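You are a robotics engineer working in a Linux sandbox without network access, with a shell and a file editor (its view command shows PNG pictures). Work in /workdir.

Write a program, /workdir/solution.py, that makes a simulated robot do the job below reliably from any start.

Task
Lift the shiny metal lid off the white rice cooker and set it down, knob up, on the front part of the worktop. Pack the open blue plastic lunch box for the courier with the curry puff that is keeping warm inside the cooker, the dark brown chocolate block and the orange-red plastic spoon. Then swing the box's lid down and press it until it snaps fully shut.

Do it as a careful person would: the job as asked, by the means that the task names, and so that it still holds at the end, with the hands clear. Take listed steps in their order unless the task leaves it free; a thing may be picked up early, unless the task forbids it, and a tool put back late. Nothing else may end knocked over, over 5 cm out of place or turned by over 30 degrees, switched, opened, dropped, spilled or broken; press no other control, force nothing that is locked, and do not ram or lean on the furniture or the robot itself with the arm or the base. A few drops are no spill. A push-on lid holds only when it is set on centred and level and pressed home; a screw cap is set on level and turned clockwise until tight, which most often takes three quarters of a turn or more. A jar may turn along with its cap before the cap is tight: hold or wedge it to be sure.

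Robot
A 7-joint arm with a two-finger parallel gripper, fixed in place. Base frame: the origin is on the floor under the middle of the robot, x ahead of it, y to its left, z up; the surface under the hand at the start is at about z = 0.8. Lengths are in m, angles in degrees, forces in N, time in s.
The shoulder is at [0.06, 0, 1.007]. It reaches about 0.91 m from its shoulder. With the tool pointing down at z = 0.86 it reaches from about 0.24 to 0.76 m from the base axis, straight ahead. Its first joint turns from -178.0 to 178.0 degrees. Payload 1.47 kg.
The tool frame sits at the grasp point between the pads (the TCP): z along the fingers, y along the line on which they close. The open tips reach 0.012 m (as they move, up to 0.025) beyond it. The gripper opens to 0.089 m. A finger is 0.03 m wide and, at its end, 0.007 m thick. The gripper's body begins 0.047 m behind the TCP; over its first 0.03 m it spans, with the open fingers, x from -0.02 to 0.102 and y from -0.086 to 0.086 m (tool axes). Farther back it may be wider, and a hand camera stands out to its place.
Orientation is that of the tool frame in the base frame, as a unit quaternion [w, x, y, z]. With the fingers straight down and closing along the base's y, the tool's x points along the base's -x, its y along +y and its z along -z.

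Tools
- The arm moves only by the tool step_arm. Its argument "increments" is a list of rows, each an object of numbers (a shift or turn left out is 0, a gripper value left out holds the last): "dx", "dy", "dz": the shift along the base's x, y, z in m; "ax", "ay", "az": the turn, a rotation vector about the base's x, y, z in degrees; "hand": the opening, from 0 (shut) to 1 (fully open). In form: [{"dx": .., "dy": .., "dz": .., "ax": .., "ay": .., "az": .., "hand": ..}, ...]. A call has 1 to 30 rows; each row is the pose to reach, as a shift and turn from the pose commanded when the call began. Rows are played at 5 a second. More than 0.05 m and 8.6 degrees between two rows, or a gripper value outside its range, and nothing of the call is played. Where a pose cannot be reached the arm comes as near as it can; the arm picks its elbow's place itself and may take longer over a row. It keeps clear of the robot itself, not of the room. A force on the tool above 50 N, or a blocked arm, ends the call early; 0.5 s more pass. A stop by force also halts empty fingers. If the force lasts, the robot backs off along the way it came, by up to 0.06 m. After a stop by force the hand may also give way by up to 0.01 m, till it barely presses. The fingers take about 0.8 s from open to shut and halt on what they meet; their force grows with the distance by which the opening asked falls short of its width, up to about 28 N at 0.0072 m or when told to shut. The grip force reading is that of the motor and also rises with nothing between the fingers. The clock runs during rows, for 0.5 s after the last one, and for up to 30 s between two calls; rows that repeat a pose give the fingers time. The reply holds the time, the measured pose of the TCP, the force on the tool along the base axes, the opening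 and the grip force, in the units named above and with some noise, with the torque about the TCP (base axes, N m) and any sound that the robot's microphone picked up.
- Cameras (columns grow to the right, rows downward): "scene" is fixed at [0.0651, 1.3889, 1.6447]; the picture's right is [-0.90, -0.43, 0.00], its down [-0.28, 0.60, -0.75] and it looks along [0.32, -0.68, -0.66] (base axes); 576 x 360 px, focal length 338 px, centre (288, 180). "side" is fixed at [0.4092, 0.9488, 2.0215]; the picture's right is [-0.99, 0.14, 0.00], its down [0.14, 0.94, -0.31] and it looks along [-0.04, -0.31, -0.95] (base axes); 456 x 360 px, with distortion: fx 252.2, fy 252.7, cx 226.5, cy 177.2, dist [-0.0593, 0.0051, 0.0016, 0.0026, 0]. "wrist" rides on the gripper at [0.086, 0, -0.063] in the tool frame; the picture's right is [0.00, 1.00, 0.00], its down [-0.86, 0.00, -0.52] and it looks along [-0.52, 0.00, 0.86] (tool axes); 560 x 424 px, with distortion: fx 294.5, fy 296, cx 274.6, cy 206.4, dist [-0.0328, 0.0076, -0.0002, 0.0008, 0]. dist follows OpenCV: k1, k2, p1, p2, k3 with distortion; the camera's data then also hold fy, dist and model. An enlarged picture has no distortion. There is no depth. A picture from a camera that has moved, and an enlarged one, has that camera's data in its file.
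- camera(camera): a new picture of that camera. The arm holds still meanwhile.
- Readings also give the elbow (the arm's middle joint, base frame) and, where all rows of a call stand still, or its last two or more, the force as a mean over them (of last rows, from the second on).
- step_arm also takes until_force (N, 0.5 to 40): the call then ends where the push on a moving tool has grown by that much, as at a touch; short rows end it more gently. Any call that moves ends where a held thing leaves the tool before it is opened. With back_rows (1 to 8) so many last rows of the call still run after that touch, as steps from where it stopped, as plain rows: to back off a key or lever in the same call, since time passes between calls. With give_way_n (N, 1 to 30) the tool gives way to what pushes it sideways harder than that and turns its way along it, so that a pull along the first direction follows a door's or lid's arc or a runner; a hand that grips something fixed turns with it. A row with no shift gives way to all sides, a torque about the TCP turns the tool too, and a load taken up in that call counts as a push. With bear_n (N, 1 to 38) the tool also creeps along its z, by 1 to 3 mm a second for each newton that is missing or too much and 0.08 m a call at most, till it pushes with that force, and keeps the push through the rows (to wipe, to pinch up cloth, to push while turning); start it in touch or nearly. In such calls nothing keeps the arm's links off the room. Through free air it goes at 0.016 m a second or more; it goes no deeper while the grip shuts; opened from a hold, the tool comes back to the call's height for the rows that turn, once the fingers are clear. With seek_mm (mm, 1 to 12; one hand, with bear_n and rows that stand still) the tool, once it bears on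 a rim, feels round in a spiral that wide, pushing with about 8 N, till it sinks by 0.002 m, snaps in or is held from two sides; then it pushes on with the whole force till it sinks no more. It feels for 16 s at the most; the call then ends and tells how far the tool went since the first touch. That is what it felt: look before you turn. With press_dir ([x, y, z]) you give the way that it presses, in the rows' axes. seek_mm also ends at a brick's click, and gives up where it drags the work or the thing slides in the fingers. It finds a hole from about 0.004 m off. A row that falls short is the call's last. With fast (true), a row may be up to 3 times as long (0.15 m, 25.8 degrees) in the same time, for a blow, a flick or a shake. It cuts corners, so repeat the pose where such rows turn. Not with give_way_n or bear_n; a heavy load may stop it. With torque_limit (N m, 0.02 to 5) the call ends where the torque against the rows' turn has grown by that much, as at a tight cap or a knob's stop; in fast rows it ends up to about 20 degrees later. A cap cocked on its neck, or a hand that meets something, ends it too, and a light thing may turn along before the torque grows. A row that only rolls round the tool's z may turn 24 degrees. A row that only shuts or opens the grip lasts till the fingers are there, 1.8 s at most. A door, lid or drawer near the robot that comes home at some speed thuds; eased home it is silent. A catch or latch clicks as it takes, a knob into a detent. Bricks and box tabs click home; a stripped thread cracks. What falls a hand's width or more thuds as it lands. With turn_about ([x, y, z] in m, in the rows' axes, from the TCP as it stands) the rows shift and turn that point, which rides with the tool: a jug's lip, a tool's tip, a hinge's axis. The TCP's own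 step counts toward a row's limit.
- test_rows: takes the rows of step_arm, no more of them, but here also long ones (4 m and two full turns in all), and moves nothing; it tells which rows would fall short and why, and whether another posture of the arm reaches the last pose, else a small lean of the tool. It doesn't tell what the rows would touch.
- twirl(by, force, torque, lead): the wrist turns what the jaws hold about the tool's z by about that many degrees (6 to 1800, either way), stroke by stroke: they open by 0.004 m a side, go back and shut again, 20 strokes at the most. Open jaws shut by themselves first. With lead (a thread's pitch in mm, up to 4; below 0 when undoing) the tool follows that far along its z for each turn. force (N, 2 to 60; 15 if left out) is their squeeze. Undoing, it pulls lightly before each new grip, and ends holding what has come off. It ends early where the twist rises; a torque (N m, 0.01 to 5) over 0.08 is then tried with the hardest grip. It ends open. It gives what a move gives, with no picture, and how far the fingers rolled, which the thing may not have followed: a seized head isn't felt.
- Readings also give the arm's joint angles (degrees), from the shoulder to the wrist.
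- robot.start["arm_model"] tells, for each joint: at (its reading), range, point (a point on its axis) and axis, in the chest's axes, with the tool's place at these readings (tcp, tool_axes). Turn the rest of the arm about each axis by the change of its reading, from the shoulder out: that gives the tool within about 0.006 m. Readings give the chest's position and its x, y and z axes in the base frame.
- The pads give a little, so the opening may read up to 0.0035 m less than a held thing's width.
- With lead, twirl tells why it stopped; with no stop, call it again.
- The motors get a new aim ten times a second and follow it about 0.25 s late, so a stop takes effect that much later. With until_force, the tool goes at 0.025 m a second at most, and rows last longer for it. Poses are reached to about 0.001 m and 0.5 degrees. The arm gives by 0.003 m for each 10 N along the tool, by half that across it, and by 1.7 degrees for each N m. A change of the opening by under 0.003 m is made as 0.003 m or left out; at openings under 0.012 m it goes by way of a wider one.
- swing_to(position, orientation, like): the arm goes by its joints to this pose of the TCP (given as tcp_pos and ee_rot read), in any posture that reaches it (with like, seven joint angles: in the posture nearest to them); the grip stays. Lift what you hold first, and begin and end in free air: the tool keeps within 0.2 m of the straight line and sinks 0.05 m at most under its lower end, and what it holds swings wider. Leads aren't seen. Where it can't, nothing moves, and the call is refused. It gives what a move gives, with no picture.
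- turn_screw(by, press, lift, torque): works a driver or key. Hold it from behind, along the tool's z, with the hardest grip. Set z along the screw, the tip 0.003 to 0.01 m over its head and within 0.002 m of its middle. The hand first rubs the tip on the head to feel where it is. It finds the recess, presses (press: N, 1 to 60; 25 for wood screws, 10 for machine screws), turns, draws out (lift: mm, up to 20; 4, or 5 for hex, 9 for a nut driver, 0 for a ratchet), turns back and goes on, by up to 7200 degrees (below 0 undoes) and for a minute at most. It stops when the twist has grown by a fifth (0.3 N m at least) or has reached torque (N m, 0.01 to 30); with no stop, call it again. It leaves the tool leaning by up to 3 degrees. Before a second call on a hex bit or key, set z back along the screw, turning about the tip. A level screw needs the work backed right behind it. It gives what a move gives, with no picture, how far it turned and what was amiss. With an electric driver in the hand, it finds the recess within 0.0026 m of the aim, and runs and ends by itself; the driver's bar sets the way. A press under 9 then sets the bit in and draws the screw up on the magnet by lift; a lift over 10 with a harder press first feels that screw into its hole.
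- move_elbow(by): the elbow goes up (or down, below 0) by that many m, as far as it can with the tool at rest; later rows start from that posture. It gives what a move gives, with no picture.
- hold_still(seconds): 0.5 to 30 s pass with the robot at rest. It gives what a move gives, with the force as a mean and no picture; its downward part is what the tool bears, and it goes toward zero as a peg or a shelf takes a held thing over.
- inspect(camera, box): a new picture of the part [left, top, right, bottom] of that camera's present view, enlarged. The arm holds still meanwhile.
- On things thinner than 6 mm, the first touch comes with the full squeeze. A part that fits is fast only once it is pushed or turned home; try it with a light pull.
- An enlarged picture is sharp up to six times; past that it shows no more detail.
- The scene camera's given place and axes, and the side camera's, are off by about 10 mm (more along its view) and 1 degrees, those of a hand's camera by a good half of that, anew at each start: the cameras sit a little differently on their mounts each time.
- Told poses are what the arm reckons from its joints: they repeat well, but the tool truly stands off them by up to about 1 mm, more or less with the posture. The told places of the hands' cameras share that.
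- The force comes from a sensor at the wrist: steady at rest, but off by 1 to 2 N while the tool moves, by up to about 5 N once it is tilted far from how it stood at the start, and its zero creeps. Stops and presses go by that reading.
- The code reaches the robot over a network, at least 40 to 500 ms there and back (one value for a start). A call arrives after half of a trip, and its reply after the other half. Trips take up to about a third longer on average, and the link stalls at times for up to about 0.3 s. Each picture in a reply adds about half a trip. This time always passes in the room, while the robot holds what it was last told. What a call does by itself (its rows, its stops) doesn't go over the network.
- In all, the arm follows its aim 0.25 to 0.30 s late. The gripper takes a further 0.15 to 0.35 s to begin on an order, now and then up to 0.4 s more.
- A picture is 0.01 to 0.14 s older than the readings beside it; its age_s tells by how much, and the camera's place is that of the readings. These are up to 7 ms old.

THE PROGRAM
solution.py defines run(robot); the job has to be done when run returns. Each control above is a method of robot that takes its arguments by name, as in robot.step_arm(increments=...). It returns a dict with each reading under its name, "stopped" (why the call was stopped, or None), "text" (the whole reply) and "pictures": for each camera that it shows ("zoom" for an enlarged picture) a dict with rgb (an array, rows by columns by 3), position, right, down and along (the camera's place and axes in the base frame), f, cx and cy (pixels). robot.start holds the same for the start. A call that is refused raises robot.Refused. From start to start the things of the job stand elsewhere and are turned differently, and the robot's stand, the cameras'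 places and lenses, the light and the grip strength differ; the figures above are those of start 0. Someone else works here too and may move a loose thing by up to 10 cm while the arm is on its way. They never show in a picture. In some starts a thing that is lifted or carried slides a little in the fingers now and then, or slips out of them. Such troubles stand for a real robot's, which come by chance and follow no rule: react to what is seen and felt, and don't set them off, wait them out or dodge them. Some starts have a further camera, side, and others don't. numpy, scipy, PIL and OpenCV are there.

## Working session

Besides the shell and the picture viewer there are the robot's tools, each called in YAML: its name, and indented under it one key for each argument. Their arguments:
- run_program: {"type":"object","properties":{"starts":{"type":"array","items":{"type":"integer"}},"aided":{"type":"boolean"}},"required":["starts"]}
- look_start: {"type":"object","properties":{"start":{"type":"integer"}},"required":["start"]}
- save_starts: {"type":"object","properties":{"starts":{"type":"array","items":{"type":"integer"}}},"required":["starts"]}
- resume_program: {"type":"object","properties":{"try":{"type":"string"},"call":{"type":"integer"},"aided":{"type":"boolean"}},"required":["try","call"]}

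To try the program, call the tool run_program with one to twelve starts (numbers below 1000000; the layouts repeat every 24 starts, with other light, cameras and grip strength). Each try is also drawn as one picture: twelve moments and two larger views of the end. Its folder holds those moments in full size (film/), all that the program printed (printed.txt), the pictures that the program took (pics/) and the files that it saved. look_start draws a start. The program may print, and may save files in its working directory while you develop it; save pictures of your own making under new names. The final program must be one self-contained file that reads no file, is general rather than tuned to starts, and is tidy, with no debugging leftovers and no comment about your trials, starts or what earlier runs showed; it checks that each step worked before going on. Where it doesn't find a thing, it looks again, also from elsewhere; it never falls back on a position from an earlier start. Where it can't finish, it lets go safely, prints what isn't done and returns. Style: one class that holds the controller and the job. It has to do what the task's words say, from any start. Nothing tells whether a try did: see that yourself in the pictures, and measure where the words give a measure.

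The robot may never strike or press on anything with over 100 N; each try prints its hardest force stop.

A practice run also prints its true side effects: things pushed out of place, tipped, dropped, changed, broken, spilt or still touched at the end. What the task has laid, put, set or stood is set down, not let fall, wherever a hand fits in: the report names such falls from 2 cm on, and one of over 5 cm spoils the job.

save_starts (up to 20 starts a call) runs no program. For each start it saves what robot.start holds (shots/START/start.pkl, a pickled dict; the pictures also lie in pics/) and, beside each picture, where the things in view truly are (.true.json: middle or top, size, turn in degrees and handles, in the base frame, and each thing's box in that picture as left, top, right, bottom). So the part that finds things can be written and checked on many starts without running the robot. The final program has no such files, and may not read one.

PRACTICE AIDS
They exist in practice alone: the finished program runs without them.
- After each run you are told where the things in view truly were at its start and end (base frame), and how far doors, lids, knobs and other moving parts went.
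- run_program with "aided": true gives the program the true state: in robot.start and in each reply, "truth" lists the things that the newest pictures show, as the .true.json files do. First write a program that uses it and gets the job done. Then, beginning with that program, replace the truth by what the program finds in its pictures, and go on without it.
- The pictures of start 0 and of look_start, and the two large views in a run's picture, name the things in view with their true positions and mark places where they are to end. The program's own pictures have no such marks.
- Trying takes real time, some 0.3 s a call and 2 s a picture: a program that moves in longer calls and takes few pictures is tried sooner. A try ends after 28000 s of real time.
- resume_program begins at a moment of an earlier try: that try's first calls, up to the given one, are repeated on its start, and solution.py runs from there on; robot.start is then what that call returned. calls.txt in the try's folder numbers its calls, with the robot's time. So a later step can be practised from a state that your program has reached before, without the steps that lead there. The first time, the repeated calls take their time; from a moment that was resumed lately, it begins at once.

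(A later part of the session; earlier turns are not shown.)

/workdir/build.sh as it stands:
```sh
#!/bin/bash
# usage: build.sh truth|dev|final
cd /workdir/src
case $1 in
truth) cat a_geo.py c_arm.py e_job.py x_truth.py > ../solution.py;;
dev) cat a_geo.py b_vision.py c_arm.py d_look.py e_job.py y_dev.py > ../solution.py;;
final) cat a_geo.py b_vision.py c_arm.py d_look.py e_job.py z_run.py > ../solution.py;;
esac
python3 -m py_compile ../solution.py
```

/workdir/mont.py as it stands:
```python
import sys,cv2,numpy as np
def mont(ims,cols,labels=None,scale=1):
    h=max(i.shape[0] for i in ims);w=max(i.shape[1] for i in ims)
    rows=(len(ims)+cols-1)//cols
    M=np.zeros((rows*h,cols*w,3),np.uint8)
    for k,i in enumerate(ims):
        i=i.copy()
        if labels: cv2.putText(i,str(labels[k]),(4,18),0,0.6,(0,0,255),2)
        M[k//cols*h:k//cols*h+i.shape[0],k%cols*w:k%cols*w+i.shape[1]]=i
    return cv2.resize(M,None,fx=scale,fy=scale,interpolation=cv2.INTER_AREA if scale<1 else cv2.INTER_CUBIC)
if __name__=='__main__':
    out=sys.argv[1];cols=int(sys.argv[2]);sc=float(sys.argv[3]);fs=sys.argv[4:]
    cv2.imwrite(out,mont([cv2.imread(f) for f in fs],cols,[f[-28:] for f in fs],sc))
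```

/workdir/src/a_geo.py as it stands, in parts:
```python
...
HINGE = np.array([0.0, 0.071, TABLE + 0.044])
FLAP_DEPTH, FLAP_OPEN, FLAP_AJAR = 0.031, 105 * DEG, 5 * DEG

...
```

```bash
cd /workdir && cat src/e_job* src/y_dev* src/z_run*
```

```text
    # ----------------------------------------------------------- the job

    def is_packed(self, name):
        """Whether an item lies wholly inside the box and low enough for the lid."""
        if name not in self.things:
            return False
        points = into(self.things["box"], np.vstack(solids(name, self.things[name])))
        return prism_distance(points, BOX_HALF - 0.002, 0, BOX_RIM + 0.015).max() < 0

    def is_holding(self, name, width):
        """Whether the fingers press on something of about this width."""
        least = 1 if name == "curry puff" else 5
        slack = 0.005 if name == "spoon" else 0.01
        return self.reply["grasp_force"] > least and abs(self.reply["grip_width"] - width) < slack

    def line_up(self, name):
        """Bring the open fingers close over a thing, looking at it on the way. Gives the grasp."""
        for _ in range(5):
            plan = self.plan_knob_grasp() if name == "lid" else self.plan_grasp(name)
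            thing = self.things[name]
            pos, rot = plan.pose
            self.travel(pos - rot[:, 2] * HOVER, rot)
            self.grip(plan.width + GRASPS[name].spare)
            for close in (False, True):
                seen = self.spot(name)
                if not seen or has_moved(thing, self.things[name], 0.012, 12 * DEG):
                    break
                pos, rot = carried(plan.pose, thing, self.things[name])
                if close:
                    return pos, rot, plan.width
                if not self.follow([(pos - rot[:, 2] * 0.056, rot)], 0.005, until_force=6):
                    raise RuntimeError(f"the hand met something over the {name}")
            self.withdraw()
            if not seen:
                self.find(name)
        raise RuntimeError(f"could not line up on the {name}")

    def pick(self, name):
        """Take a thing and lift it off its footing."""
        pos, rot, width = self.line_up(name)
        propped = self.things[name].at[2] > BOX_FLOOR + 0.004
        end = pos - UP * (0 if name != "spoon" else 0.01 if propped else 0.004)
        self.follow([(pos - rot[:, 2] * 0.04, rot), (end, rot)], 0.005, until_force=3.5)
        if self.pos[2] - pos[2] > 0.004:
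            raise RuntimeError(f"the hand met something over the {name}")
        if name == "curry puff":
            self.squeeze(width)
        elif name == "chocolate":
            self.grip(width - 0.006)
        else:
            self.grip(0, give_way_n=4) if name == "lid" else self.grip(0)
        if not self.is_holding(name, width):
            raise RuntimeError(f"missed the {name}")
        self.load = as_load(name, self.things.pop(name), (self.pos, self.rot), width)
        if name == "lid":
            self.shift(UP * 0.03, 0.01)
            if self.pos[2] > POT_RIM + LID_HEIGHT:
                self.shift(-self.inward * 0.05, 0.02)
        else:
            self.shift(-rot[:, 2] * 0.012, 0.006)
            if name == "curry puff" and 1 < self.reply["grasp_force"] < 3:
                self.grip(self.opening - SMALLEST_GRIP_STEP)
        self.check_load()

    def check_load(self):
        if not self.is_holding(self.load.name, self.load.width):
            raise RuntimeError(f"lost the {self.load.name}")

    def set_down(self, pose, place):
        """Lower what is held until it stands, then let go and back away."""
        pos, rot = pose
        self.go((pos + UP * CARRY_HEIGHT, rot), pace=0.02)
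        for _ in range(2):
            touched = self.touch(pos - UP * 0.012, rot, 2.5)
            self.check_load()
            if self.pos[2] - pos[2] < 0.005:
                break
        if self.pos[2] - pos[2] > 0.024 or not touched:
            self.go((pos + UP * CARRY_HEIGHT, rot), pace=0.02)
            raise RuntimeError(f"found no footing for the {self.load.name}")
        load, self.load = self.load, None
        self.things[load.name] = place
        self.grip(self.reply["grip_width"] + RELEASE_SPARE * (2 if load.name == "lid" else 1))
        clear = self.pos - self.rot[:, 2] * 0.02
        self.go((clear, self.rot), (clear + UP * 0.08, self.rot), pace=0.02)

    def withdraw(self):
        """Back the hand out of where it is, along its fingers."""
        inside = "cooker" in self.things and norm(flat(self.pos - self.things["cooker"].at)) < COOKER_RADIUS
        height = POT_RIM + 0.03 if inside else TABLE + (0.085 if self.load else 0.13)
        if self.pos[2] < height:
            self.follow([(self.pos + self.rot[:, 2] * (height - self.pos[2]) / self.rot[2, 2], self.rot)], 0.02)

    def move_lid(self):
        """Lift the lid off the cooker and stand it on the front part of the worktop."""
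        if not self.load:
            if "lid" not in self.things:
                self.find("lid")
            self.pick("lid")
        plan = self.plan_lid_spot(self.load)
        self.travel(plan.pose[0] + UP * CARRY_HEIGHT, plan.pose[1])
        self.set_down(plan.pose, plan.place)
        self.find("lid")
        if norm(self.things["lid"].at - plan.place.at) > 0.04:
            raise RuntimeError("the lid is not where it was put")

    def pack(self, name):
        """Put one item on the floor of the box."""
        if not self.load:
            if name not in self.things:
                self.find(name)
            if self.is_packed(name) and self.plan_grasp(name).cost > NO_ROOM:
                return
            self.pick(name)
        confirmed = False
        for _ in range(4):
            if self.things["box"].tilt < FLAP_OPEN:
                raise RuntimeError("the box's lid has come down")
            plan = self.plan_packing(name)
            self.withdraw()
            self.check_load()
            self.travel(plan.pose[0] + UP * CARRY_HEIGHT, plan.pose[1])
            self.check_load()
            if confirmed or self.box_is_in_place():
                return self.set_down(plan.pose, plan.place)
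            confirmed = self.confirm_box()
        raise RuntimeError("could not line up on the box")

    def confirm_box(self):
        """Find the box anew and move what is packed along with it. True if it stands where it stood."""
        before, packed = self.things["box"], list(filter(self.is_packed, SIZES))
        self.find("box")
        box = self.things["box"]
        for name in packed:
            item = self.things[name]
            self.things[name] = posed(out_of(box, into(before, item.at)), item.yaw + box.yaw - before.yaw)
        return box.tilt == before.tilt and not has_moved(before, box, 0.01, 6 * DEG)

    def missing_items(self):
        """Look into the box and name the items that are not in it."""
        self.find("box")
        for name in SIZES:
            if not self.spot(name, self.things["box"].view) and name in self.things:
                self.last_places[name] = self.things.pop(name).at
        return [name for name in SIZES if not self.is_packed(name)]

    def swing_flap(self):
        """Push the box's lid over until it lies on the box."""
        plan = self.plan_swing()
        self.grip(0)
        self.travel(plan.way[0] + UP * 0.07, plan.rot)
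        if not self.box_is_in_place():
            if not self.confirm_box():
                raise RuntimeError("the box has moved")
            self.grip(0)
            self.travel(plan.way[0] + UP * 0.07, plan.rot)
        if self.touch(plan.way[0], plan.rot, 3):
            self.shift(UP * 0.06)
            self.find("box")
            raise RuntimeError("the hand met something behind the box")
        self.follow([(pos, plan.rot) for pos in plan.way[1:]], 0.02, until_force=12)
        self.shift(UP * 0.05)
        self.things["box"].tilt = FLAP_AJAR
        self.find("box")
        if self.things["box"].tilt > FLAP_AJAR:
            raise RuntimeError("the box's lid is still up")

    def snap_flap(self):
        """Press the lid at its catch, harder each time, until it stays down."""
        pos, rot = self.plan_press()
        self.grip(0)
        self.travel(pos + UP * 0.04, rot)
        for force in (14, 24, 38):
            self.touch(pos - UP * 0.02, rot, force)
            clicked = "click" in self.reply["text"]
            self.shift(UP * 0.018, 0.006)
            self.touch(pos - UP * 0.006, rot, 2)
            standing = self.pos[2] - pos[2]
            self.shift(UP * 0.008, 0.006)
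            if standing < (0.004 if clicked else 0.002):
                self.shift(UP * 0.08)
                return
        raise RuntimeError("the box's lid does not snap shut")

    def close_box(self):
        if self.things["box"].tilt > FLAP_AJAR:
            self.swing_flap()
        self.snap_flap()

    def persist(self, step, *arguments):
        """Run a step; after a mishap, free the hand and try again."""
        for tries_left in reversed(range(8)):
            try:
                return step(*arguments)
            except (RuntimeError, self.robot.Refused) as mishap:
                print(f"{step.__name__}: {mishap}")
                if not tries_left:
                    raise
                self.recover()

    def recover(self):
        self.note(self.robot.hold_still(seconds=1))
        if self.load and not self.is_holding(self.load.name, self.load.width):
            over_pot = norm(flat(self.pos - self.things["cooker"].at)) < POT_RADIUS
            floor = TABLE if not over_pot else LID_SEAT if self.load.name == "lid" else POT_FLOOR
            self.last_places[self.load.name], self.load = flat(self.pos) + UP * floor, None
        if not self.load and self.reply["grasp_force"] > 1.5 and self.reply["grip_width"] > 0.004:
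            self.grip(self.reply["grip_width"] + RELEASE_SPARE)
        self.withdraw()

    def let_go(self):
        """Stand what is still held on whatever is under it and lift the hand clear."""
        if self.load:
            self.touch(self.pos + self.rot[:, 2] * (TABLE - self.pos[2]) / self.rot[2, 2], self.rot, 3)
            self.load = None
            self.grip(self.reply["grip_width"] + RELEASE_SPARE)
        self.withdraw()
        self.follow([(self.pos + UP * np.clip(TRAVEL_HEIGHT - self.pos[2], 0, 0.15), self.rot)])

    def run(self):
        to_do = ["set the cooker's lid down"] + [f"pack the {name}" for name in SIZES] + ["shut the box"]
        try:
            self.persist(self.survey)
            self.persist(self.move_lid)
            to_do.pop(0)
            missing = list(SIZES)
            for _ in range(3):
                for name in missing:
                    self.persist(self.pack, name)
                    to_do.remove(f"pack the {name}")
                missing = self.persist(self.missing_items)
                to_do = [f"pack the {name}" for name in missing] + to_do[-1:]
                if not missing:
                    self.persist(self.close_box)
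                    to_do = []
                    break
        except (RuntimeError, self.robot.Refused) as mishap:
            print(f"Giving up: {mishap}")
        self.let_go()
        print("Not done: " + ", ".join(to_do) if to_do else "The lunch box is packed and shut.")


import pickle, time, traceback
class Dev(LunchPacker):
    def __init__(self, robot):
        self.shots = []; self.log = open('log.txt', 'w'); self.t0 = time.process_time(); self.costs = []; self.tag = 'survey'
        super().__init__(robot)
        self.keep('start', robot.start)
    def say(self, *a):
        print(*a, file=self.log, flush=True)
    def recover(self):
        self.say('RECOVER', traceback.format_exc().strip().split('\n')[-1][:150]); super().recover()
    def note(self, reply):
        super().note(reply)
        extra = [l for l in reply['text'].split('\n') if l.startswith('heard')]
        self.say(f"  t{reply['clock']:.0f}", reply['tcp_pos'], 'F', reply['force'], 'w', reply['grip_width'], reply['grasp_force'], [int(j) for j in reply['joint angles']], (reply['stopped'] or '').replace('the force on the tool changed by as much as was asked', 'touch').split('; the commanded')[0], *extra)
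    def keep(self, tag, r):
        pic = dict(r['pictures']['wrist']); pic['rgb'] = cv2.imencode('.png', pic['rgb'])[1]
        things = {k: (t.at, t.yaw, t.tilt, t.roll) for k, t in self.things.items()}
        self.shots.append(dict(tag=tag, cam='wrist', pic=pic, truth=r.get('truth'), pos=self.pos, rot=self.rot, width=self.reply['grip_width'], load=self.load and vars(self.load), things=things, clock=self.reply['clock']))
        self.say('PIC', len(self.shots) - 1, tag)
    def take_picture(self):
        r = self.robot.camera(camera='wrist'); self.keep(self.tag, r)
        return make_view(r['pictures']['wrist'], (self.pos, self.rot))
    def look_around(self, *a):
        self.tag = 'survey'; return super().look_around(*a)
    def spot(self, name, view=None):
        self.tag = 'spot ' + name; old = self.things.get(name); t0 = time.process_time()
        ok = super().spot(name, view); t = self.things.get(name)
        if ok: self.say('SEEN', name, np.round(t.at, 4), round(t.yaw / DEG), round(t.tilt / DEG), f'score {t.score:.2f} shown {t.shown:.2f}', old and ('MOVED' if has_moved(old, t, 0.012, 12 * DEG) else '') + f' d {norm(t.at - old.at) * 1000:.0f}', f'{time.process_time() - t0:.1f}s')
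        else: self.say('UNSEEN', name)
        return ok
    def box_is_in_place(self):
        self.tag = 'check box'; ok = super().box_is_in_place(); self.say('BOX', 'ok' if ok else 'MOVED'); return ok
    def survey(self):
        super().survey()
        self.say('SURVEY', np.round(self.mount[0] * 1000, 1), np.round(self.mount[1] / DEG, 2), self.tint, round(azimuth(self.inward) / DEG), self.edge, {k: (np.round(t.at, 3).tolist(), round(t.yaw / DEG)) for k, t in self.things.items()})
        pickle.dump((self.room, self.headroom, self.inward, self.edge), open('maps.pkl', 'wb'))
    def travel(self, pos, rot):
        t = time.process_time(); super().travel(pos, rot); self.say(f'TRAVEL {time.process_time() - t:.1f}s', self.load and self.load.name)
    def run(self):
        try: super().run()
        finally:
            pickle.dump(self.shots, open('shots.pkl', 'wb'))
            print(' '.join(self.costs), f"cpu {time.process_time() - self.t0:.0f} t {self.reply['clock']:.0f}")

def _wrap(name):
    def f(self, *a):
        t = time.process_time(); p = getattr(LunchPacker, name)(self, *a)
        rot = p.rot if hasattr(p, 'rot') else p.pose[1]; pos = p.way[0] if hasattr(p, 'way') else p.pose[0]
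        s = self.polar(pos, rot, self.posture(pos, rot).joints[6])
        a = [x for x in a if isinstance(x, str)]
        self.say('PLAN', name, *a, f'cost {p.cost:.1f}', np.round(pos, 3), 'r %.2f' % s[0], 'yaw,lean', np.round(s[2:] / DEG), f'{time.process_time() - t:.1f}s')
        if name != 'plan_lid_spot' or self.load: self.costs.append(f"{name[5:7]}{(a[0][:2] if a else '')}={p.cost:.0f}")
        return p
    return f
for _n in ('plan_grasp', 'plan_knob_grasp', 'plan_packing', 'plan_lid_spot', 'plan_swing'):
    setattr(Dev, _n, _wrap(_n))

def run(robot):
    Dev(robot).run()


def run(robot):
    LunchPacker(robot).run()
```

```bash
cd /workdir && sed -i 's/FLAP_DEPTH, FLAP_OPEN, FLAP_AJAR = 0.031, 105 \* DEG, 5 \* DEG/FLAP_DEPTH, FLAP_OPEN, FLAP_AJAR = 0.031, 105 * DEG, 3 * DEG/' src/a_geo.py && ./build.sh dev && cat rep.sh sh.py && ls runs | tail -5
```

```text
#!/bin/bash
for d in runs/$1*; do echo == $d $(grep -v "^kn=" $d/printed.txt | tail -1 | cut -c1-60); grep -E "SEEN|RECOVER|stopped|ERR" $d/log.txt | grep -v -E "was None|touch|SEEN.* cooker \[" | cut -c1-${2:-200}; done
import sys,pickle,cv2,glob
from mont import mont
def load(run):
    d=glob.glob(f'runs/{run}*')[0] if not run.startswith('runs') else run
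    S=pickle.load(open(d+'/shots.pkl','rb'))
    for s in S: s['pic']['rgb']=cv2.imdecode(s['pic']['rgb'],1)
    return S
if __name__=='__main__':
    S=load(sys.argv[1])
    if len(sys.argv)==2:
        for i,s in enumerate(S): print(i,s['tag'],s['cam'],round(s['clock']),end='; ')
    else:
        I=[int(i) for i in sys.argv[4:]]
        cv2.imwrite('v/a.png',mont([S[i]['pic']['rgb'][...,::-1] for i in I],int(sys.argv[2]),[f"{i} {S[i]['tag']}" for i in I],float(sys.argv[3])))
020_start64
020_start65
020_start67
020_start70
020_start71
```

run_program:
  starts: [0,1,2,3]

```text
start 0: the program ran to its end; ended at 27 s after 24 calls; force stops 0; side effects: none; picture: runs/021_start0/film.png
truly, at the start (base frame, m): rice cooker lid middle [0.69, 0.295, 0.982], turned -135.0 degrees; worktop top [0.4, 0.63, 0.8], turned 180.0 degrees; lunch box top [0.315, 0.314, 0.804], turned -126.0 degrees; chocolate block middle [0.273, 0.489, 0.81], turned -83.0 degrees; soup spoon middle [0.311, 0.701, 0.803], turned -48.0 degrees; lunch box lid middle [0.405, 0.248, 0.91], turned to 105.0 degrees (shut 0.0, open 105.0); lunch box middle [0.315, 0.314, 0.821], turned -126.0 degrees; cook lever middle [0.598, 0.387, 0.871], turned to -0.0 degrees (shut 0.0, open 16.0); canister lid middle [0.735, 0.49, 1.045], turned 180.0 degrees; mixer whisk middle [0.547, 0.05, 1.078], turned to -0.0 degrees (shut 0.0, open 360.0); rice cooker pot middle [0.69, 0.295, 0.899], turned -135.0 degrees; rice cooker middle [0.687, 0.298, 0.875], turned -135.0 degrees
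truly, at the end (base frame, m): rice cooker lid middle [0.69, 0.295, 0.982], turned -135.0 degrees; worktop top [0.4, 0.63, 0.8], turned 180.0 degrees; lunch box top [0.315, 0.314, 0.804], turned -126.0 degrees; chocolate block middle [0.273, 0.489, 0.81], turned -83.0 degrees; soup spoon middle [0.311, 0.701, 0.803], turned -48.0 degrees; lunch box lid middle [0.405, 0.248, 0.91], turned to 105.0 degrees (shut 0.0, open 105.0); mixer whisk middle [0.547, 0.05, 1.078], turned to -0.0 degrees (shut 0.0, open 360.0); canister lid middle [0.735, 0.49, 1.045], turned 180.0 degrees
truly, parts that move: lunch box lid turns from 0 (shut) to 105 (open) degrees: 105 at the start, 105 to 105 on the way, 105 at the end; cook lever turns from 0 (shut) to 16 (open) degrees: -0 at the start, -0 to -0 on the way, -0 at the end; mixer whisk turns from 0 (shut) to 360 (open) degrees: -0 at the start, -0 to -0 on the way, -0 at the end
survey: the arm fell short of its aim
survey: the arm fell short of its aim
survey: the arm fell short of its aim
survey: the arm fell short of its aim
survey: the arm fell short of its aim
survey: the arm fell short of its aim
survey: the arm fell short of its aim
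survey: the arm fell short of its aim
Giving up: the arm fell short of its aim
Not done: set the cooker's lid down, pack the curry puff, pack the chocolate, pack the spoon, shut the box
 cpu 0 t 27

start 1: the program ran to its end; ended at 261 s after 116 calls; force stops 0; side effects: none; picture: runs/021_start1/film.png
truly, at the start (base frame, m): rice cooker lid middle [0.668, 0.378, 0.982], turned -90.0 degrees; worktop top [0.226, 0.41, 0.8], turned -135.0 degrees; lunch box top [0.491, 0.027, 0.804], turned -172.0 degrees; chocolate block middle [0.264, 0.286, 0.81], turned -31.0 degrees; soup spoon middle [0.182, 0.409, 0.803], turned 118.0 degrees; lunch box lid middle [0.506, -0.084, 0.91], turned to 105.0 degrees (shut 0.0, open 105.0); canister lid middle [0.562, 0.548, 1.045], turned -135.0 degrees
truly, at the end (base frame, m): rice cooker lid middle [0.037, 0.609, 0.828], turned -74.0 degrees; worktop top [0.226, 0.41, 0.8], turned -135.0 degrees; lunch box top [0.492, 0.027, 0.804], turned -172.0 degrees; chocolate block middle [0.441, 0.039, 0.814], turned -52.0 degrees; soup spoon middle [0.494, 0.001, 0.807], turned 0.0 degrees; lunch box lid middle [0.492, 0.03, 0.867], turned to -0.0 degrees (shut 0.0, open 105.0); lunch box middle [0.492, 0.027, 0.821], turned -172.0 degrees; mixer whisk middle [0.74, 0.104, 1.078], turned to -0.0 degrees (shut 0.0, open 360.0); cook lever middle [0.538, 0.378, 0.871], turned to -0.0 degrees (shut 0.0, open 16.0); rice cooker pot middle [0.668, 0.378, 0.899], turned -90.0 degrees; rice cooker middle [0.664, 0.378, 0.875], turned -90.0 degrees; rice cooker cord middle [0.748, 0.294, 0.812]; mixer head middle [0.869, 0.233, 1.142], turned to 52.0 degrees (shut 0.0, open 52.0); stand mixer middle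 [0.813, 0.177, 0.924], turned -45.0 degrees; dispenser tap middle [0.807, -0.168, 1.231], turned to 0.0 degrees (shut 0.0, open 60.0)
truly, parts that move: lunch box lid turns from 0 (shut) to 105 (open) degrees: 105 at the start, -0 to 105 on the way, -0 at the end; mixer whisk turns from 0 (shut) to 360 (open) degrees: -0 at the start, -0 to -0 on the way, -0 at the end; cook lever turns from 0 (shut) to 16 (open) degrees: -0 at the start, -0 to -0 on the way, -0 at the end; mixer head turns from 0 (shut) to 52 (open) degrees: 52 at the start, 52 to 52 on the way, 52 at the end; cutlery unit top drawer slides from 0 (shut) to 380 (open) mm: 0 at the start, 0 to 0 on the way, 0 at the end; water temperature dial turns from 0 (shut) to 240 (open) degrees: 0 at the start, 0 to 0 on the way, 0 at the end; pot cupboard right door turns from 0 (shut) to 92 (open) degrees: 0 at the start, 0 to 0 on the way, 0 at the end; pot cupboard left door turns from 0 (shut) to 92 (open) degrees: 0 at the start, 0 to 0 on the way, 0 at the end
The lunch box is packed and shut.
kn=11 li=9 grcu=20 pacu=1 grch=6 pach=0 grsp=2 pasp=4 sw=0 cpu 29 t 261

start 2: the program ran to its end; ended at 364 s after 165 calls; force stops 0; side effects: none; picture: runs/021_start2/film.png
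truly, at the start (base frame, m): rice cooker lid middle [0.69, 0.295, 0.982], turned -135.0 degrees; worktop top [0.4, 0.63, 0.8], turned 180.0 degrees; lunch box top [0.328, 0.328, 0.804], turned -96.0 degrees; chocolate block middle [0.496, 0.509, 0.81], turned 113.0 degrees; soup spoon middle [0.314, 0.553, 0.803], turned 43.0 degrees; lunch box lid middle [0.439, 0.316, 0.91], turned to 105.0 degrees (shut 0.0, open 105.0); lunch box middle [0.328, 0.328, 0.821], turned -96.0 degrees
truly, at the end (base frame, m): rice cooker lid middle [0.372, 0.77, 0.828], turned -53.0 degrees; worktop top [0.4, 0.63, 0.8], turned 180.0 degrees; lunch box top [0.329, 0.329, 0.804], turned -97.0 degrees; chocolate block middle [0.314, 0.383, 0.814], turned -69.0 degrees; soup spoon middle [0.347, 0.328, 0.807], turned 75.0 degrees; lunch box lid middle [0.326, 0.33, 0.867], turned to -0.0 degrees (shut 0.0, open 105.0); lunch box middle [0.329, 0.329, 0.821], turned -97.0 degrees; cook lever middle [0.598, 0.387, 0.871], turned to -0.0 degrees (shut 0.0, open 16.0); mixer whisk middle [0.547, 0.05, 1.078], turned to -0.0 degrees (shut 0.0, open 360.0); rice cooker pot middle [0.69, 0.295, 0.899], turned -135.0 degrees
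truly, parts that move: lunch box lid turns from 0 (shut) to 105 (open) degrees: 105 at the start, -0 to 105 on the way, -0 at the end; mixer whisk turns from 0 (shut) to 360 (open) degrees: -0 at the start, -0 to -0 on the way, -0 at the end; water temperature dial turns from 0 (shut) to 240 (open) degrees: 0 at the start, 0 to 0 on the way, 0 at the end; dispenser tap turns from 0 (shut) to 60 (open) degrees: 0 at the start, 0 to 0 on the way, 0 at the end; mixer head turns from 0 (shut) to 52 (open) degrees: 52 at the start, 52 to 52 on the way, 52 at the end; cook lever turns from 0 (shut) to 16 (open) degrees: -0 at the start, -0 to -0 on the way, -0 at the end
pack: stopped in row 3: the held thing left the tool; the commanded pose is now the measured one
pack: stopped in row 8: the held thing left the tool; the commanded pose is now the measured one
pack: the hand met something over the spoon
pack: the hand met something over the spoon
The lunch box is packed and shut.
kn=13 li=8 grcu=27 pacu=0 grch=7 pach=0 grsp=2 pasp=0 grsp=33 grsp=28 grsp=28 pasp=0 sw=0 cpu 53 t 364

start 3: the program ran to its end; ended at 252 s after 132 calls; force stops 0; side effects: none; picture: runs/021_start3/film.png
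truly, at the start (base frame, m): rice cooker lid middle [0.661, -0.315, 0.982], turned 180.0 degrees; worktop top [0.693, 0.127, 0.8], turned 135.0 degrees; lunch box top [0.305, -0.206, 0.804], turned -74.0 degrees; chocolate block middle [0.655, 0.228, 0.81], turned -141.0 degrees; soup spoon middle [0.453, -0.083, 0.803], turned 172.0 degrees; lunch box lid middle [0.412, -0.175, 0.91], turned to 105.0 degrees (shut 0.0, open 105.0); mixer whisk middle [0.387, -0.387, 1.078], turned to -0.0 degrees (shut 0.0, open 360.0); lunch box middle [0.305, -0.206, 0.821], turned -74.0 degrees
truly, at the end (base frame, m): rice cooker lid middle [0.663, 0.026, 0.828], turned -150.0 degrees; worktop top [0.693, 0.127, 0.8], turned 135.0 degrees; curry puff middle [0.298, -0.245, 0.815], turned 98.0 degrees; lunch box top [0.304, -0.206, 0.804], turned -74.0 degrees; chocolate block middle [0.271, -0.162, 0.814], turned 52.0 degrees; soup spoon middle [0.332, -0.198, 0.807], turned -72.0 degrees; lunch box lid middle [0.412, -0.174, 0.91], turned to 105.0 degrees (shut 0.0, open 105.0); lunch box middle [0.304, -0.206, 0.821], turned -74.0 degrees; mixer whisk middle [0.387, -0.387, 1.078], turned to -0.0 degrees (shut 0.0, open 360.0); water temperature dial middle [0.081, -0.421, 1.165], turned to 0.0 degrees (shut 0.0, open 240.0); mixer head middle [0.516, -0.516, 1.142], turned to 52.0 degrees (shut 0.0, open 52.0); cook lever middle [0.661, -0.185, 0.871], turned to -0.0 degrees (shut 0.0, open 16.0); rice cooker cord middle [0.576, -0.394, 0.812]
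truly, parts that move: lunch box lid turns from 0 (shut) to 105 (open) degrees: 105 at the start, 105 to 105 on the way, 105 at the end; mixer whisk turns from 0 (shut) to 360 (open) degrees: -0 at the start, -0 to -0 on the way, -0 at the end; water temperature dial turns from 0 (shut) to 240 (open) degrees: 0 at the start, 0 to 0 on the way, 0 at the end; mixer head turns from 0 (shut) to 52 (open) degrees: 52 at the start, 52 to 52 on the way, 52 at the end; cook lever turns from 0 (shut) to 16 (open) degrees: -0 at the start, -0 to -0 on the way, -0 at the end
survey: it found no way there; nothing moved
missing_items: it found no way there; nothing moved
missing_items: it found no way there; nothing moved
missing_items: it found no way there; nothing moved
missing_items: it found no way there; nothing moved
missing_items: it found no way there; nothing moved
missing_items: it found no way there; nothing moved
missing_items: it found no way there; nothing moved
missing_items: it found no way there; nothing moved
Giving up: it found no way there; nothing moved
Not done: shut the box
kn=1 li=1 grcu=19 pacu=1 grch=6 pach=0 grsp=2 pasp=0 cpu 30 t 252
```

```bash
cd /workdir && head -12 runs/021_start0/log.txt | cut -c1-220; head -8 runs/021_start0/calls.txt | cut -c1-300; echo; grep -n -E "RECOVER" -B4 runs/021_start3/log.txt | head -30 | cut -c1-220; grep -n "swing" runs/021_start3/calls.txt | cut -c1-300 | head -20
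```

```text
  t0 [0.3555, 0.3984, 1.1379] F [0.0, 0.0, 0.0] w 0.0887 0.1 [53, 5, 0, 82, 0, 92, -126] 
PIC 0 start
  t1 [0.3555, 0.3984, 1.1378] F [0.0, 0.0, 0.0] w 0.0887 0.1 [53, 5, 0, 82, 0, 92, -126] 
  t2 [0.3556, 0.3985, 1.2555] F [0.1, 0.0, 0.1] w 0.0887 0.0 [53, 30, 0, 23, 0, 126, -126] 
RECOVER RuntimeError: the arm fell short of its aim
  t4 [0.3554, 0.3983, 1.2547] F [0.0, 0.1, 0.1] w 0.0887 0.1 [53, 30, 0, 23, 0, 126, -126] 
  t5 [0.3555, 0.3983, 1.2547] F [0.0, 0.1, 0.2] w 0.0887 0.1 [53, 30, 0, 23, 0, 126, -126] 
  t6 [0.3555, 0.3982, 1.2546] F [0.1, -0.1, 0.0] w 0.0887 0.2 [53, 28, 0, 25, 0, 125, -126] 
RECOVER RuntimeError: the arm fell short of its aim
  t8 [0.3554, 0.3982, 1.2547] F [0.0, -0.2, 0.1] w 0.0887 0.0 [53, 28, 0, 25, 0, 125, -126] 
  t8 [0.3554, 0.3982, 1.2547] F [0.0, -0.1, 0.1] w 0.0887 0.0 [53, 28, 0, 25, 0, 125, -126] 
  t9 [0.3541, 0.3973, 1.2563] F [0.0, 0.0, 0.1] w 0.0887 0.1 [53, 29, 0, 24, 0, 126, -126] 
1 1.0 s step_arm
2 2.5 s step_arm
3 4.1 s hold_still
4 5.1 s step_arm
5 5.9 s step_arm
6 7.5 s hold_still
7 8.5 s step_arm
8 9.3 s step_arm

7-  t8 [0.3618, -0.1233, 1.2279] F [0.3, 0.2, 0.2] w 0.0888 0.1 [-21, -41, 0, 117, 0, 80, 0] 
8-PIC 2 survey
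9-  t11 [0.412, -0.142, 1.2138] F [0.2, 0.4, 0.1] w 0.0888 0.0 [-51, -17, -2, 109, 52, 102, -101] 
10-PIC 3 survey
11:RECOVER Refused: it found no way there; nothing moved
--
145-  t217 [0.3257, -0.1797, 0.9307] F [0.1, 0.2, -0.3] w 0.02 0.1 [-28, -31, -3, 153, -7, 53, -135] 
146-  t219 [0.3258, -0.1798, 0.9306] F [0.2, 0.1, -0.3] w 0.0888 0.1 [-28, -31, -3, 153, -7, 53, -135] 
147-  t223 [0.2787, -0.1652, 0.9821] F [0.0, 0.3, -0.2] w 0.0888 0.1 [-20, -52, -12, 157, -14, 65, -56] 
148-  t227 [0.2652, -0.1731, 1.0455] F [0.0, 0.1, -0.3] w 0.0888 0.0 [-19, -60, -13, 151, -15, 71, 16] 
149:RECOVER Refused: it found no way there; nothing moved
150-  t229 [0.2652, -0.1732, 1.0453] F [0.1, -0.1, -0.3] w 0.0888 0.1 [-19, -60, -13, 151, -15, 71, 16] 
151-  t230 [0.2663, -0.1736, 1.0453] F [-0.1, 0.2, -0.4] w 0.0888 0.0 [-19, -60, -13, 151, -15, 71, 17] 
152:RECOVER Refused: it found no way there; nothing moved
153-  t232 [0.2663, -0.1736, 1.0453] F [-0.2, 0.2, -0.4] w 0.0888 0.1 [-19, -60, -13, 151, -15, 71, 17] 
154-  t234 [0.2655, -0.1732, 1.0441] F [-0.1, 0.1, -0.3] w 0.0888 0.1 [-19, -60, -13, 151, -15, 71, 17] 
155:RECOVER Refused: it found no way there; nothing moved
156-  t235 [0.2655, -0.1732, 1.0441] F [0.0, 0.1, -0.3] w 0.0888 0.1 [-19, -60, -13, 151, -15, 71, 17] 
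157-  t237 [0.2653, -0.1731, 1.0453] F [-0.1, 0.1, -0.4] w 0.0888 0.0 [-19, -60, -13, 151, -15, 71, 17] 
158:RECOVER Refused: it found no way there; nothing moved
159-  t238 [0.2653, -0.1731, 1.0453] F [-0.1, 0.1, -0.4] w 0.0888 0.2 [-19, -60, -13, 151, -15, 71, 17] 
160-  t240 [0.2665, -0.1736, 1.0451] F [0.0, 0.1, -0.4] w 0.0888 0.1 [-19, -59, -13, 151, -15, 72, 17] 
161:RECOVER Refused: it found no way there; nothing moved
162-  t242 [0.2665, -0.1736, 1.045] F [0.0, 0.2, -0.4] w 0.0888 0.1 [-19, -59, -13, 151, -15, 72, 17] 
163-  t244 [0.2655, -0.1731, 1.0453] F [0.0, 0.2, -0.2] w 0.0888 0.1 [-19, -60, -13, 151, -15, 71, 17] 
164:RECOVER Refused: it found no way there; nothing moved
165-  t245 [0.2655, -0.1731, 1.0453] F [-0.1, 0.2, -0.1] w 0.0888 0.0 [-19, -60, -13, 151, -15, 71, 17] 
166-  t247 [0.2655, -0.1731, 1.0453] F [0.0, 0.1, -0.2] w 0.0888 0.1 [-19, -60, -13, 151, -15, 71, 17] 
167:RECOVER Refused: it found no way there; nothing moved
3:3 6.2 s swing_to
5:5 7.7 s swing_to
7:7 10.6 s swing_to
12:12 17.2 s swing_to
14:14 18.6 s swing_to
16:16 21.6 s swing_to
18:18 24.4 s swing_to
20:20 27.3 s swing_to
24:24 38.2 s swing_to
43:43 75.3 s swing_to
80:80 159.9 s swing_to
100:100 208.8 s swing_to
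```

```bash
cd /workdir && grep -v "^  t" runs/021_start2/log.txt | cut -c1-260
```

```text
PIC 0 start
PIC 1 survey
PIC 2 survey
PIC 3 survey
PIC 4 survey
PIC 5 survey
TRAVEL 0.4s None
PIC 6 spot lid
SEEN lid [0.689 0.296 0.954] 0 0 score 0.97 shown 1.00 None 0.2s
SURVEY [-9.7 -2.  -4.6] [ 0.2   0.47 -0.02] [ 0.05228209 -0.3913977 ] 0 0.2250000000000001 {'box': ([0.326, 0.329, 0.8], 263), 'chocolate': ([0.495, 0.51, 0.8], 113), 'spoon': ([0.313, 0.553, 0.8], 43), 'cooker': ([0.689, 0.296, 0.954], 0), 'lid': ([0.689, 0.2
PLAN plan_lid_spot cost 53.7 [0.279 0.702 0.856] r 0.74 yaw,lean [  0.  -0. -20.] 0.4s
PLAN plan_lid_spot cost 7.7 [0.402 0.71  0.857] r 0.79 yaw,lean [  0.  -0. -34.] 0.4s
PLAN plan_lid_spot cost 174.9 [0.279 0.13  0.854] r 0.26 yaw,lean [ 0. -0. -6.] 0.4s
PLAN plan_knob_grasp cost 12.9 [0.683 0.298 1.011] r 0.69 yaw,lean [-45. -24. -24.] 1.3s
TRAVEL 0.5s None
PIC 7 spot lid
SEEN lid [0.688 0.296 0.954] 0 0 score 1.01 shown 1.00  d 1 0.2s
PIC 8 spot lid
SEEN lid [0.689 0.295 0.954] 0 0 score 0.99 shown 1.00  d 1 0.2s
PLAN plan_lid_spot cost 7.7 [0.402 0.71  0.857] r 0.79 yaw,lean [ -0.  -0. -34.] 0.5s
TRAVEL 1.0s lid
TRAVEL 0.5s None
PIC 9 spot lid
SEEN lid [0.403 0.714 0.8  ] 0 0 score 1.11 shown 1.00  d 2 0.2s
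TRAVEL 0.8s None
PIC 10 spot curry puff
SEEN curry puff [0.6866 0.2863 0.842 ] 180 0 score 0.87 shown 1.00 None 0.3s
PLAN plan_grasp curry puff cost 26.6 [0.688 0.289 0.873] r 0.69 yaw,lean [-32. -11.  -9.] 2.6s
TRAVEL 0.4s None
PIC 11 spot curry puff
SEEN curry puff [0.6877 0.2863 0.842 ] 180 0 score 0.89 shown 1.00  d 1 0.2s
PIC 12 spot curry puff
SEEN curry puff [0.6882 0.2862 0.842 ] 180 0 score 0.90 shown 1.00  d 1 0.2s
RECOVER RuntimeError: stopped in row 3: the held thing left the tool; the commanded pose is now the measured one
PLAN plan_packing curry puff cost 0.0 [0.306 0.292 0.836] r 0.38 yaw,lean [-148.   -3.   14.] 1.6s
TRAVEL 0.6s curry puff
PIC 13 check box
BOX ok
PLAN plan_grasp chocolate cost 6.7 [0.495 0.507 0.829] r 0.67 yaw,lean [63.  5. -3.] 6.8s
TRAVEL 1.2s None
PIC 14 spot chocolate
SEEN chocolate [0.4948 0.5099 0.8   ] 113 0 score 0.94 shown 1.00  d 0 0.1s
PIC 15 spot chocolate
SEEN chocolate [0.495  0.5098 0.8   ] 113 0 score 0.94 shown 1.00  d 0 0.1s
PLAN plan_packing chocolate cost 0.0 [0.312 0.383 0.834] r 0.46 yaw,lean [-125.   -4.    4.] 1.8s
TRAVEL 1.1s chocolate
PIC 16 check box
BOX ok
PLAN plan_grasp spoon cost 2.0 [0.304 0.545 0.825] r 0.60 yaw,lean [-23.   0.   0.] 2.9s
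TRAVEL 0.6s None
PIC 17 spot spoon
SEEN spoon [0.3133 0.5532 0.8   ] 43 0 score 0.97 shown 1.00  d 0 0.1s
PIC 18 spot spoon
SEEN spoon [0.3135 0.5531 0.8   ] 43 0 score 0.97 shown 1.00  d 0 0.1s
PLAN plan_packing spoon cost 0.0 [0.353 0.314 0.829] r 0.43 yaw,lean [42. -0.  0.] 2.0s
RECOVER RuntimeError: stopped in row 8: the held thing left the tool; the commanded pose is now the measured one
TRAVEL 0.2s None
PIC 19 spot spoon
SEEN spoon [0.3246 0.4631 0.8   ] 362 0 score 0.93 shown 1.00 None 0.1s
PLAN plan_grasp spoon cost 32.5 [0.328 0.465 0.829] r 0.54 yaw,lean [-54.  18.  15.] 3.3s
TRAVEL 0.5s None
PIC 20 spot spoon
SEEN spoon [0.3288 0.4631 0.8   ] 4 0 score 0.92 shown 1.00  d 4 0.1s
PIC 21 spot spoon
SEEN spoon [0.329  0.4636 0.8   ] 4 0 score 0.92 shown 1.00  d 1 0.1s
RECOVER RuntimeError: the hand met something over the spoon
PLAN plan_grasp spoon cost 27.9 [0.333 0.466 0.83 ] r 0.54 yaw,lean [-51.  18.  17.] 3.4s
TRAVEL 0.4s None
PIC 22 spot spoon
SEEN spoon [0.3287 0.4633 0.8   ] 4 0 score 0.92 shown 1.00  d 0 0.1s
PIC 23 spot spoon
SEEN spoon [0.3288 0.4635 0.8   ] 4 0 score 0.92 shown 1.00  d 0 0.1s
RECOVER RuntimeError: the hand met something over the spoon
PLAN plan_grasp spoon cost 28.2 [0.333 0.466 0.83 ] r 0.54 yaw,lean [130.  18.  17.] 3.7s
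TRAVEL 1.1s None
PIC 24 spot spoon
SEEN spoon [0.3238 0.4632 0.8   ] 3 0 score 0.94 shown 1.00  d 5 0.1s
PIC 25 spot spoon
SEEN spoon [0.3238 0.463  0.8   ] 3 0 score 0.95 shown 0.81  d 0 0.1s
PLAN plan_packing spoon cost 0.0 [0.351 0.331 0.833] r 0.44 yaw,lean [-134.  -19.   16.] 2.0s
TRAVEL 1.4s spoon
PIC 26 check box
BOX ok
TRAVEL 0.3s None
PIC 27 spot box
SEEN box [0.3278 0.3279 0.8   ] 264 105 score 0.98 shown 0.62  d 2 0.1s
SEEN curry puff [0.3039 0.2887 0.804 ] 82 0 score 0.86 shown 1.00  d 4 0.1s
SEEN chocolate [0.3122 0.3817 0.804 ] 292 0 score 0.95 shown 0.78  d 1 0.0s
SEEN spoon [0.3457 0.326  0.804 ] 76 0 score 0.94 shown 1.00 MOVED d 8 0.1s
PLAN plan_swing cost 0.0 [0.49  0.31  0.963] r 0.53 yaw,lean [48. -0.  0.] 1.6s
TRAVEL 0.4s None
PIC 28 check box
BOX ok
TRAVEL 0.2s None
PIC 29 spot box
SEEN box [0.3283 0.3287 0.8   ] 264 3 score 0.97 shown 0.85  d 1 0.2s
TRAVEL 0.1s None
```

```bash
cd /workdir && awk '/PIC 12/,/PIC 13/' runs/021_start2/log.txt | cut -c1-200; awk '/PIC 18/,/PIC 26/' runs/021_start2/log.txt | cut -c1-170; python3 sh.py runs/021_start2 3 0.8 19 20 21 23 24 25
```

```text
PIC 12 spot curry puff
SEEN curry puff [0.6882 0.2862 0.842 ] 180 0 score 0.90 shown 1.00  d 1 0.2s
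  t92 [0.6894, 0.2882, 0.8733] F [-0.1, -0.2, -0.2] w 0.0581 0.0 [30, 43, -3, 73, -10, 55, 40] 
  t93 [0.6893, 0.2883, 0.8737] F [-0.1, 0.2, 0.7] w 0.044 4.0 [30, 43, -3, 73, -10, 55, 40] 
  t94 [0.6893, 0.2883, 0.8737] F [0.0, 0.0, 0.9] w 0.044 4.4 [30, 43, -3, 73, -10, 55, 40] 
  t95 [0.6893, 0.2883, 0.8737] F [0.0, 0.0, 0.9] w 0.044 4.4 [30, 43, -3, 73, -10, 55, 40] 
  t97 [0.6892, 0.2882, 0.8738] F [-0.4, -0.3, 0.7] w 0.0432 7.9 [30, 43, -3, 73, -10, 55, 40] 
  t98 [0.6893, 0.2882, 0.8739] F [-0.2, -0.2, 0.5] w 0.0432 7.9 [30, 43, -3, 73, -10, 55, 40] 
  t99 [0.6893, 0.2882, 0.8726] F [-0.1, 0.1, 0.0] w 0.0451 0.0 [30, 43, -3, 73, -10, 55, 40] 
  t101 [0.6891, 0.2882, 0.8738] F [0.2, -0.1, 1.8] w 0.0435 4.0 [30, 43, -3, 73, -10, 55, 40] 
  t102 [0.689, 0.2882, 0.8738] F [0.6, 0.0, 2.5] w 0.0435 4.5 [30, 43, -3, 73, -10, 55, 40] 
  t103 [0.6895, 0.2883, 0.8732] F [0.3, 0.0, -0.4] w 0.0451 0.0 [30, 43, -3, 72, -10, 56, 40] 
  t105 [0.6894, 0.2885, 0.8736] F [0.1, -0.1, 0.0] w 0.0432 5.8 [30, 43, -3, 72, -10, 56, 40] 
  t106 [0.6894, 0.2885, 0.8736] F [0.2, -0.4, -0.2] w 0.0432 5.5 [30, 43, -3, 72, -10, 56, 40] 
  t107 [0.6867, 0.2902, 0.8854] F [0.3, 0.0, -0.5] w 0.0424 3.6 [30, 42, -3, 72, -10, 57, 40] stopped in row 3: the held thing left the tool
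RECOVER RuntimeError: stopped in row 3: the held thing left the tool; the commanded pose is now the measured one
  t109 [0.6867, 0.2901, 0.885] F [0.1, -0.2, -0.4] w 0.0424 4.4 [30, 42, -3, 72, -10, 57, 40] 
  t111 [0.6627, 0.3018, 0.9908] F [0.2, -0.1, -0.1] w 0.0421 4.0 [32, 35, -3, 66, -10, 70, 39] 
PLAN plan_packing curry puff cost 0.0 [0.306 0.292 0.836] r 0.38 yaw,lean [-148.   -3.   14.] 1.6s
  t116 [0.4583, 0.3251, 1.0281] F [0.0, -0.1, -0.9] w 0.0421 3.6 [46, 10, -4, 94, -6, 79, 99] 
  t120 [0.3066, 0.2913, 0.8925] F [-0.1, -0.2, -1.3] w 0.0421 3.6 [50, 0, 1, 128, -3, 65, 151] 
TRAVEL 0.6s curry puff
PIC 13 check box
PIC 18 spot spoon
SEEN spoon [0.3135 0.5531 0.8   ] 43 0 score 0.97 shown 1.00  d 0 0.1s
  t198 [0.3048, 0.5455, 0.8245] F [-0.3, -0.6, 0.8] w 0.0284 0.0 [68, 33, -3, 94, 2, 52, 21] stopped in row 14: touch
  t200 [0.3048, 0.5455, 0.8246] F [-0.2, -0.2, 0.1] w 0.01 27.6 [68, 33, -3, 94, 2, 51, 21] 
  t201 [0.3045, 0.5452, 0.8363] F [-0.1, -0.1, -0.6] w 0.01 27.7 [68, 32, -3, 94, 2, 53, 21] 
PLAN plan_packing spoon cost 0.0 [0.353 0.314 0.829] r 0.43 yaw,lean [42. -0.  0.] 2.0s
  t204 [0.3049, 0.5451, 0.8851] F [-0.2, -0.2, -0.6] w 0.01 28.0 [68, 28, -3, 91, 1, 59, 21] 
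  t207 [0.3441, 0.4277, 0.8881] F [0.2, -0.1, -0.3] w 0.0 20.2 [58, 13, -1, 114, 0, 52, -9] stopped in row 8: the held thing left the tool
RECOVER RuntimeError: stopped in row 8: the held thing left the tool; the commanded pose is now the measured one
  t209 [0.3443, 0.428, 0.8882] F [-0.1, -0.1, -0.2] w 0.0 20.3 [58, 13, -2, 113, 0, 53, -9] 
  t210 [0.3444, 0.428, 0.9301] F [-0.2, 0.2, -0.5] w 0.0 19.8 [58, 10, -1, 110, 0, 59, -9] 
  t212 [0.3443, 0.4278, 0.93] F [-0.5, 0.0, -0.4] w 0.0888 0.1 [58, 10, -1, 110, 0, 59, -9] 
  t215 [0.307, 0.3735, 0.9732] F [-0.4, 0.4, 0.6] w 0.0888 0.0 [57, -16, 0, 139, 0, 38, 1] 
TRAVEL 0.2s None
PIC 19 spot spoon
SEEN spoon [0.3246 0.4631 0.8   ] 362 0 score 0.93 shown 1.00 None 0.1s
PLAN plan_grasp spoon cost 32.5 [0.328 0.465 0.829] r 0.54 yaw,lean [-54.  18.  15.] 3.3s
  t222 [0.3703, 0.4723, 0.9308] F [-0.4, 0.1, -1.1] w 0.0888 0.0 [52, 35, -3, 72, 16, 89, 40] 
TRAVEL 0.5s None
  t224 [0.3703, 0.4722, 0.9308] F [-0.6, 0.1, -0.9] w 0.0281 0.0 [52, 35, -3, 72, 16, 89, 40] 
PIC 20 spot spoon
SEEN spoon [0.3288 0.4631 0.8   ] 4 0 score 0.92 shown 1.00  d 4 0.1s
  t227 [0.3539, 0.47, 0.8815] F [-0.5, 0.2, -0.8] w 0.0281 0.1 [55, 35, -4, 81, 17, 82, 38] 
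PIC 21 spot spoon
SEEN spoon [0.329  0.4636 0.8   ] 4 0 score 0.92 shown 1.00  d 1 0.1s
  t231 [0.3351, 0.4668, 0.8349] F [-0.8, 0.0, -0.5] w 0.0284 0.1 [56, 35, -3, 88, 17, 74, 37] stopped in row 13: touch
RECOVER RuntimeError: the hand met something over the spoon
  t232 [0.3355, 0.4667, 0.835] F [-0.5, -0.3, -0.8] w 0.0284 0.1 [56, 35, -3, 88, 17, 74, 37] 
  t234 [0.3745, 0.4752, 0.9298] F [-0.4, -0.3, -1.3] w 0.0281 0.0 [52, 38, -3, 68, 15, 92, 39] 
PLAN plan_grasp spoon cost 27.9 [0.333 0.466 0.83 ] r 0.54 yaw,lean [-51.  18.  17.] 3.4s
  t240 [0.3774, 0.476, 0.9294] F [-0.5, -0.2, -1.0] w 0.0281 0.2 [51, 40, -3, 65, 16, 94, 38] 
TRAVEL 0.4s None
  t241 [0.3776, 0.476, 0.9296] F [-0.3, -0.1, -1.1] w 0.0281 0.0 [51, 40, -3, 65, 16, 94, 38] 
PIC 22 spot spoon
SEEN spoon [0.3287 0.4633 0.8   ] 4 0 score 0.92 shown 1.00  d 0 0.1s
  t244 [0.3561, 0.4707, 0.8806] F [-0.4, -0.4, -1.1] w 0.0281 0.1 [53, 37, -2, 78, 16, 84, 37] 
PIC 23 spot spoon
SEEN spoon [0.3288 0.4635 0.8   ] 4 0 score 0.92 shown 1.00  d 0 0.1s
  t247 [0.3368, 0.466, 0.8348] F [-0.5, -0.4, -0.4] w 0.0284 0.4 [54, 37, -2, 86, 17, 76, 36] stopped in row 13: touch
RECOVER RuntimeError: the hand met something over the spoon
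  t249 [0.3371, 0.4659, 0.8349] F [-0.3, -0.3, -0.9] w 0.0284 0.1 [54, 37, -2, 86, 17, 76, 36] 
  t251 [0.3797, 0.4759, 0.9298] F [-0.2, -0.2, -1.5] w 0.0281 0.1 [51, 40, -2, 64, 15, 94, 39] 
PLAN plan_grasp spoon cost 28.2 [0.333 0.466 0.83 ] r 0.54 yaw,lean [130.  18.  17.] 3.7s
  t259 [0.3387, 0.4154, 0.9822] F [-0.4, -0.3, -1.2] w 0.0281 0.0 [44, 21, 6, 85, 12, 92, -18] 
  t263 [0.338, 0.415, 0.9446] F [-0.6, -0.3, -1.2] w 0.0281 0.0 [37, 23, 14, 90, 9, 86, -94] 
  t266 [0.3782, 0.4761, 0.9291] F [-0.4, -0.3, -1.1] w 0.0281 0.1 [36, 41, 21, 66, 2, 92, -134] 
  t267 [0.3783, 0.4754, 0.9295] F [-0.6, -0.4, -1.2] w 0.0281 0.0 [47, 39, 3, 66, 13, 93, -140] 
TRAVEL 1.1s None
  t268 [0.3781, 0.4754, 0.9293] F [-0.5, -0.3, -1.1] w 0.0281 0.0 [47, 39, 3, 66, 12, 93, -140] 
PIC 24 spot spoon
SEEN spoon [0.3238 0.4632 0.8   ] 3 0 score 0.94 shown 1.00  d 5 0.1s
  t272 [0.3508, 0.4701, 0.8808] F [-0.4, -0.4, -1.2] w 0.0281 0.0 [48, 36, 4, 79, 13, 83, -140] 
PIC 25 spot spoon
SEEN spoon [0.3238 0.463  0.8   ] 3 0 score 0.95 shown 0.81  d 0 0.1s
  t275 [0.3295, 0.4657, 0.8293] F [-0.3, -0.8, -0.3] w 0.0281 0.1 [49, 36, 5, 88, 13, 74, -140] stopped in row 14: touch
  t277 [0.3294, 0.4658, 0.8293] F [-0.2, -0.2, -0.9] w 0.01 28.2 [49, 36, 5, 88, 13, 74, -140] 
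  t278 [0.3343, 0.4668, 0.8395] F [-0.4, -0.1, -1.2] w 0.01 27.9 [48, 36, 5, 87, 13, 75, -140] 
PLAN plan_packing spoon cost 0.0 [0.351 0.331 0.833] r 0.44 yaw,lean [-134.  -19.   16.] 2.0s
  t282 [0.3552, 0.4706, 0.8855] F [-0.4, -0.3, -1.3] w 0.01 28.1 [47, 36, 5, 78, 12, 84, -139] 
  t287 [0.2931, 0.3495, 0.9067] F [-0.5, -0.4, -1.6] w 0.01 27.7 [46, 8, 4, 115, 9, 74, -96] 
  t290 [0.3085, 0.3388, 0.924] F [-0.1, -0.4, -1.3] w 0.01 27.6 [50, 6, 2, 114, 0, 75, -8] 
  t294 [0.3256, 0.3246, 0.9451] F [-0.2, -0.8, -0.8] w 0.01 27.8 [53, 5, 1, 112, -9, 79, 80] 
  t297 [0.3511, 0.3307, 0.8896] F [0.2, -1.0, -1.2] w 0.01 27.9 [64, 13, -7, 112, -15, 73, 148] 
TRAVEL 1.4s spoon
PIC 26 check box
```

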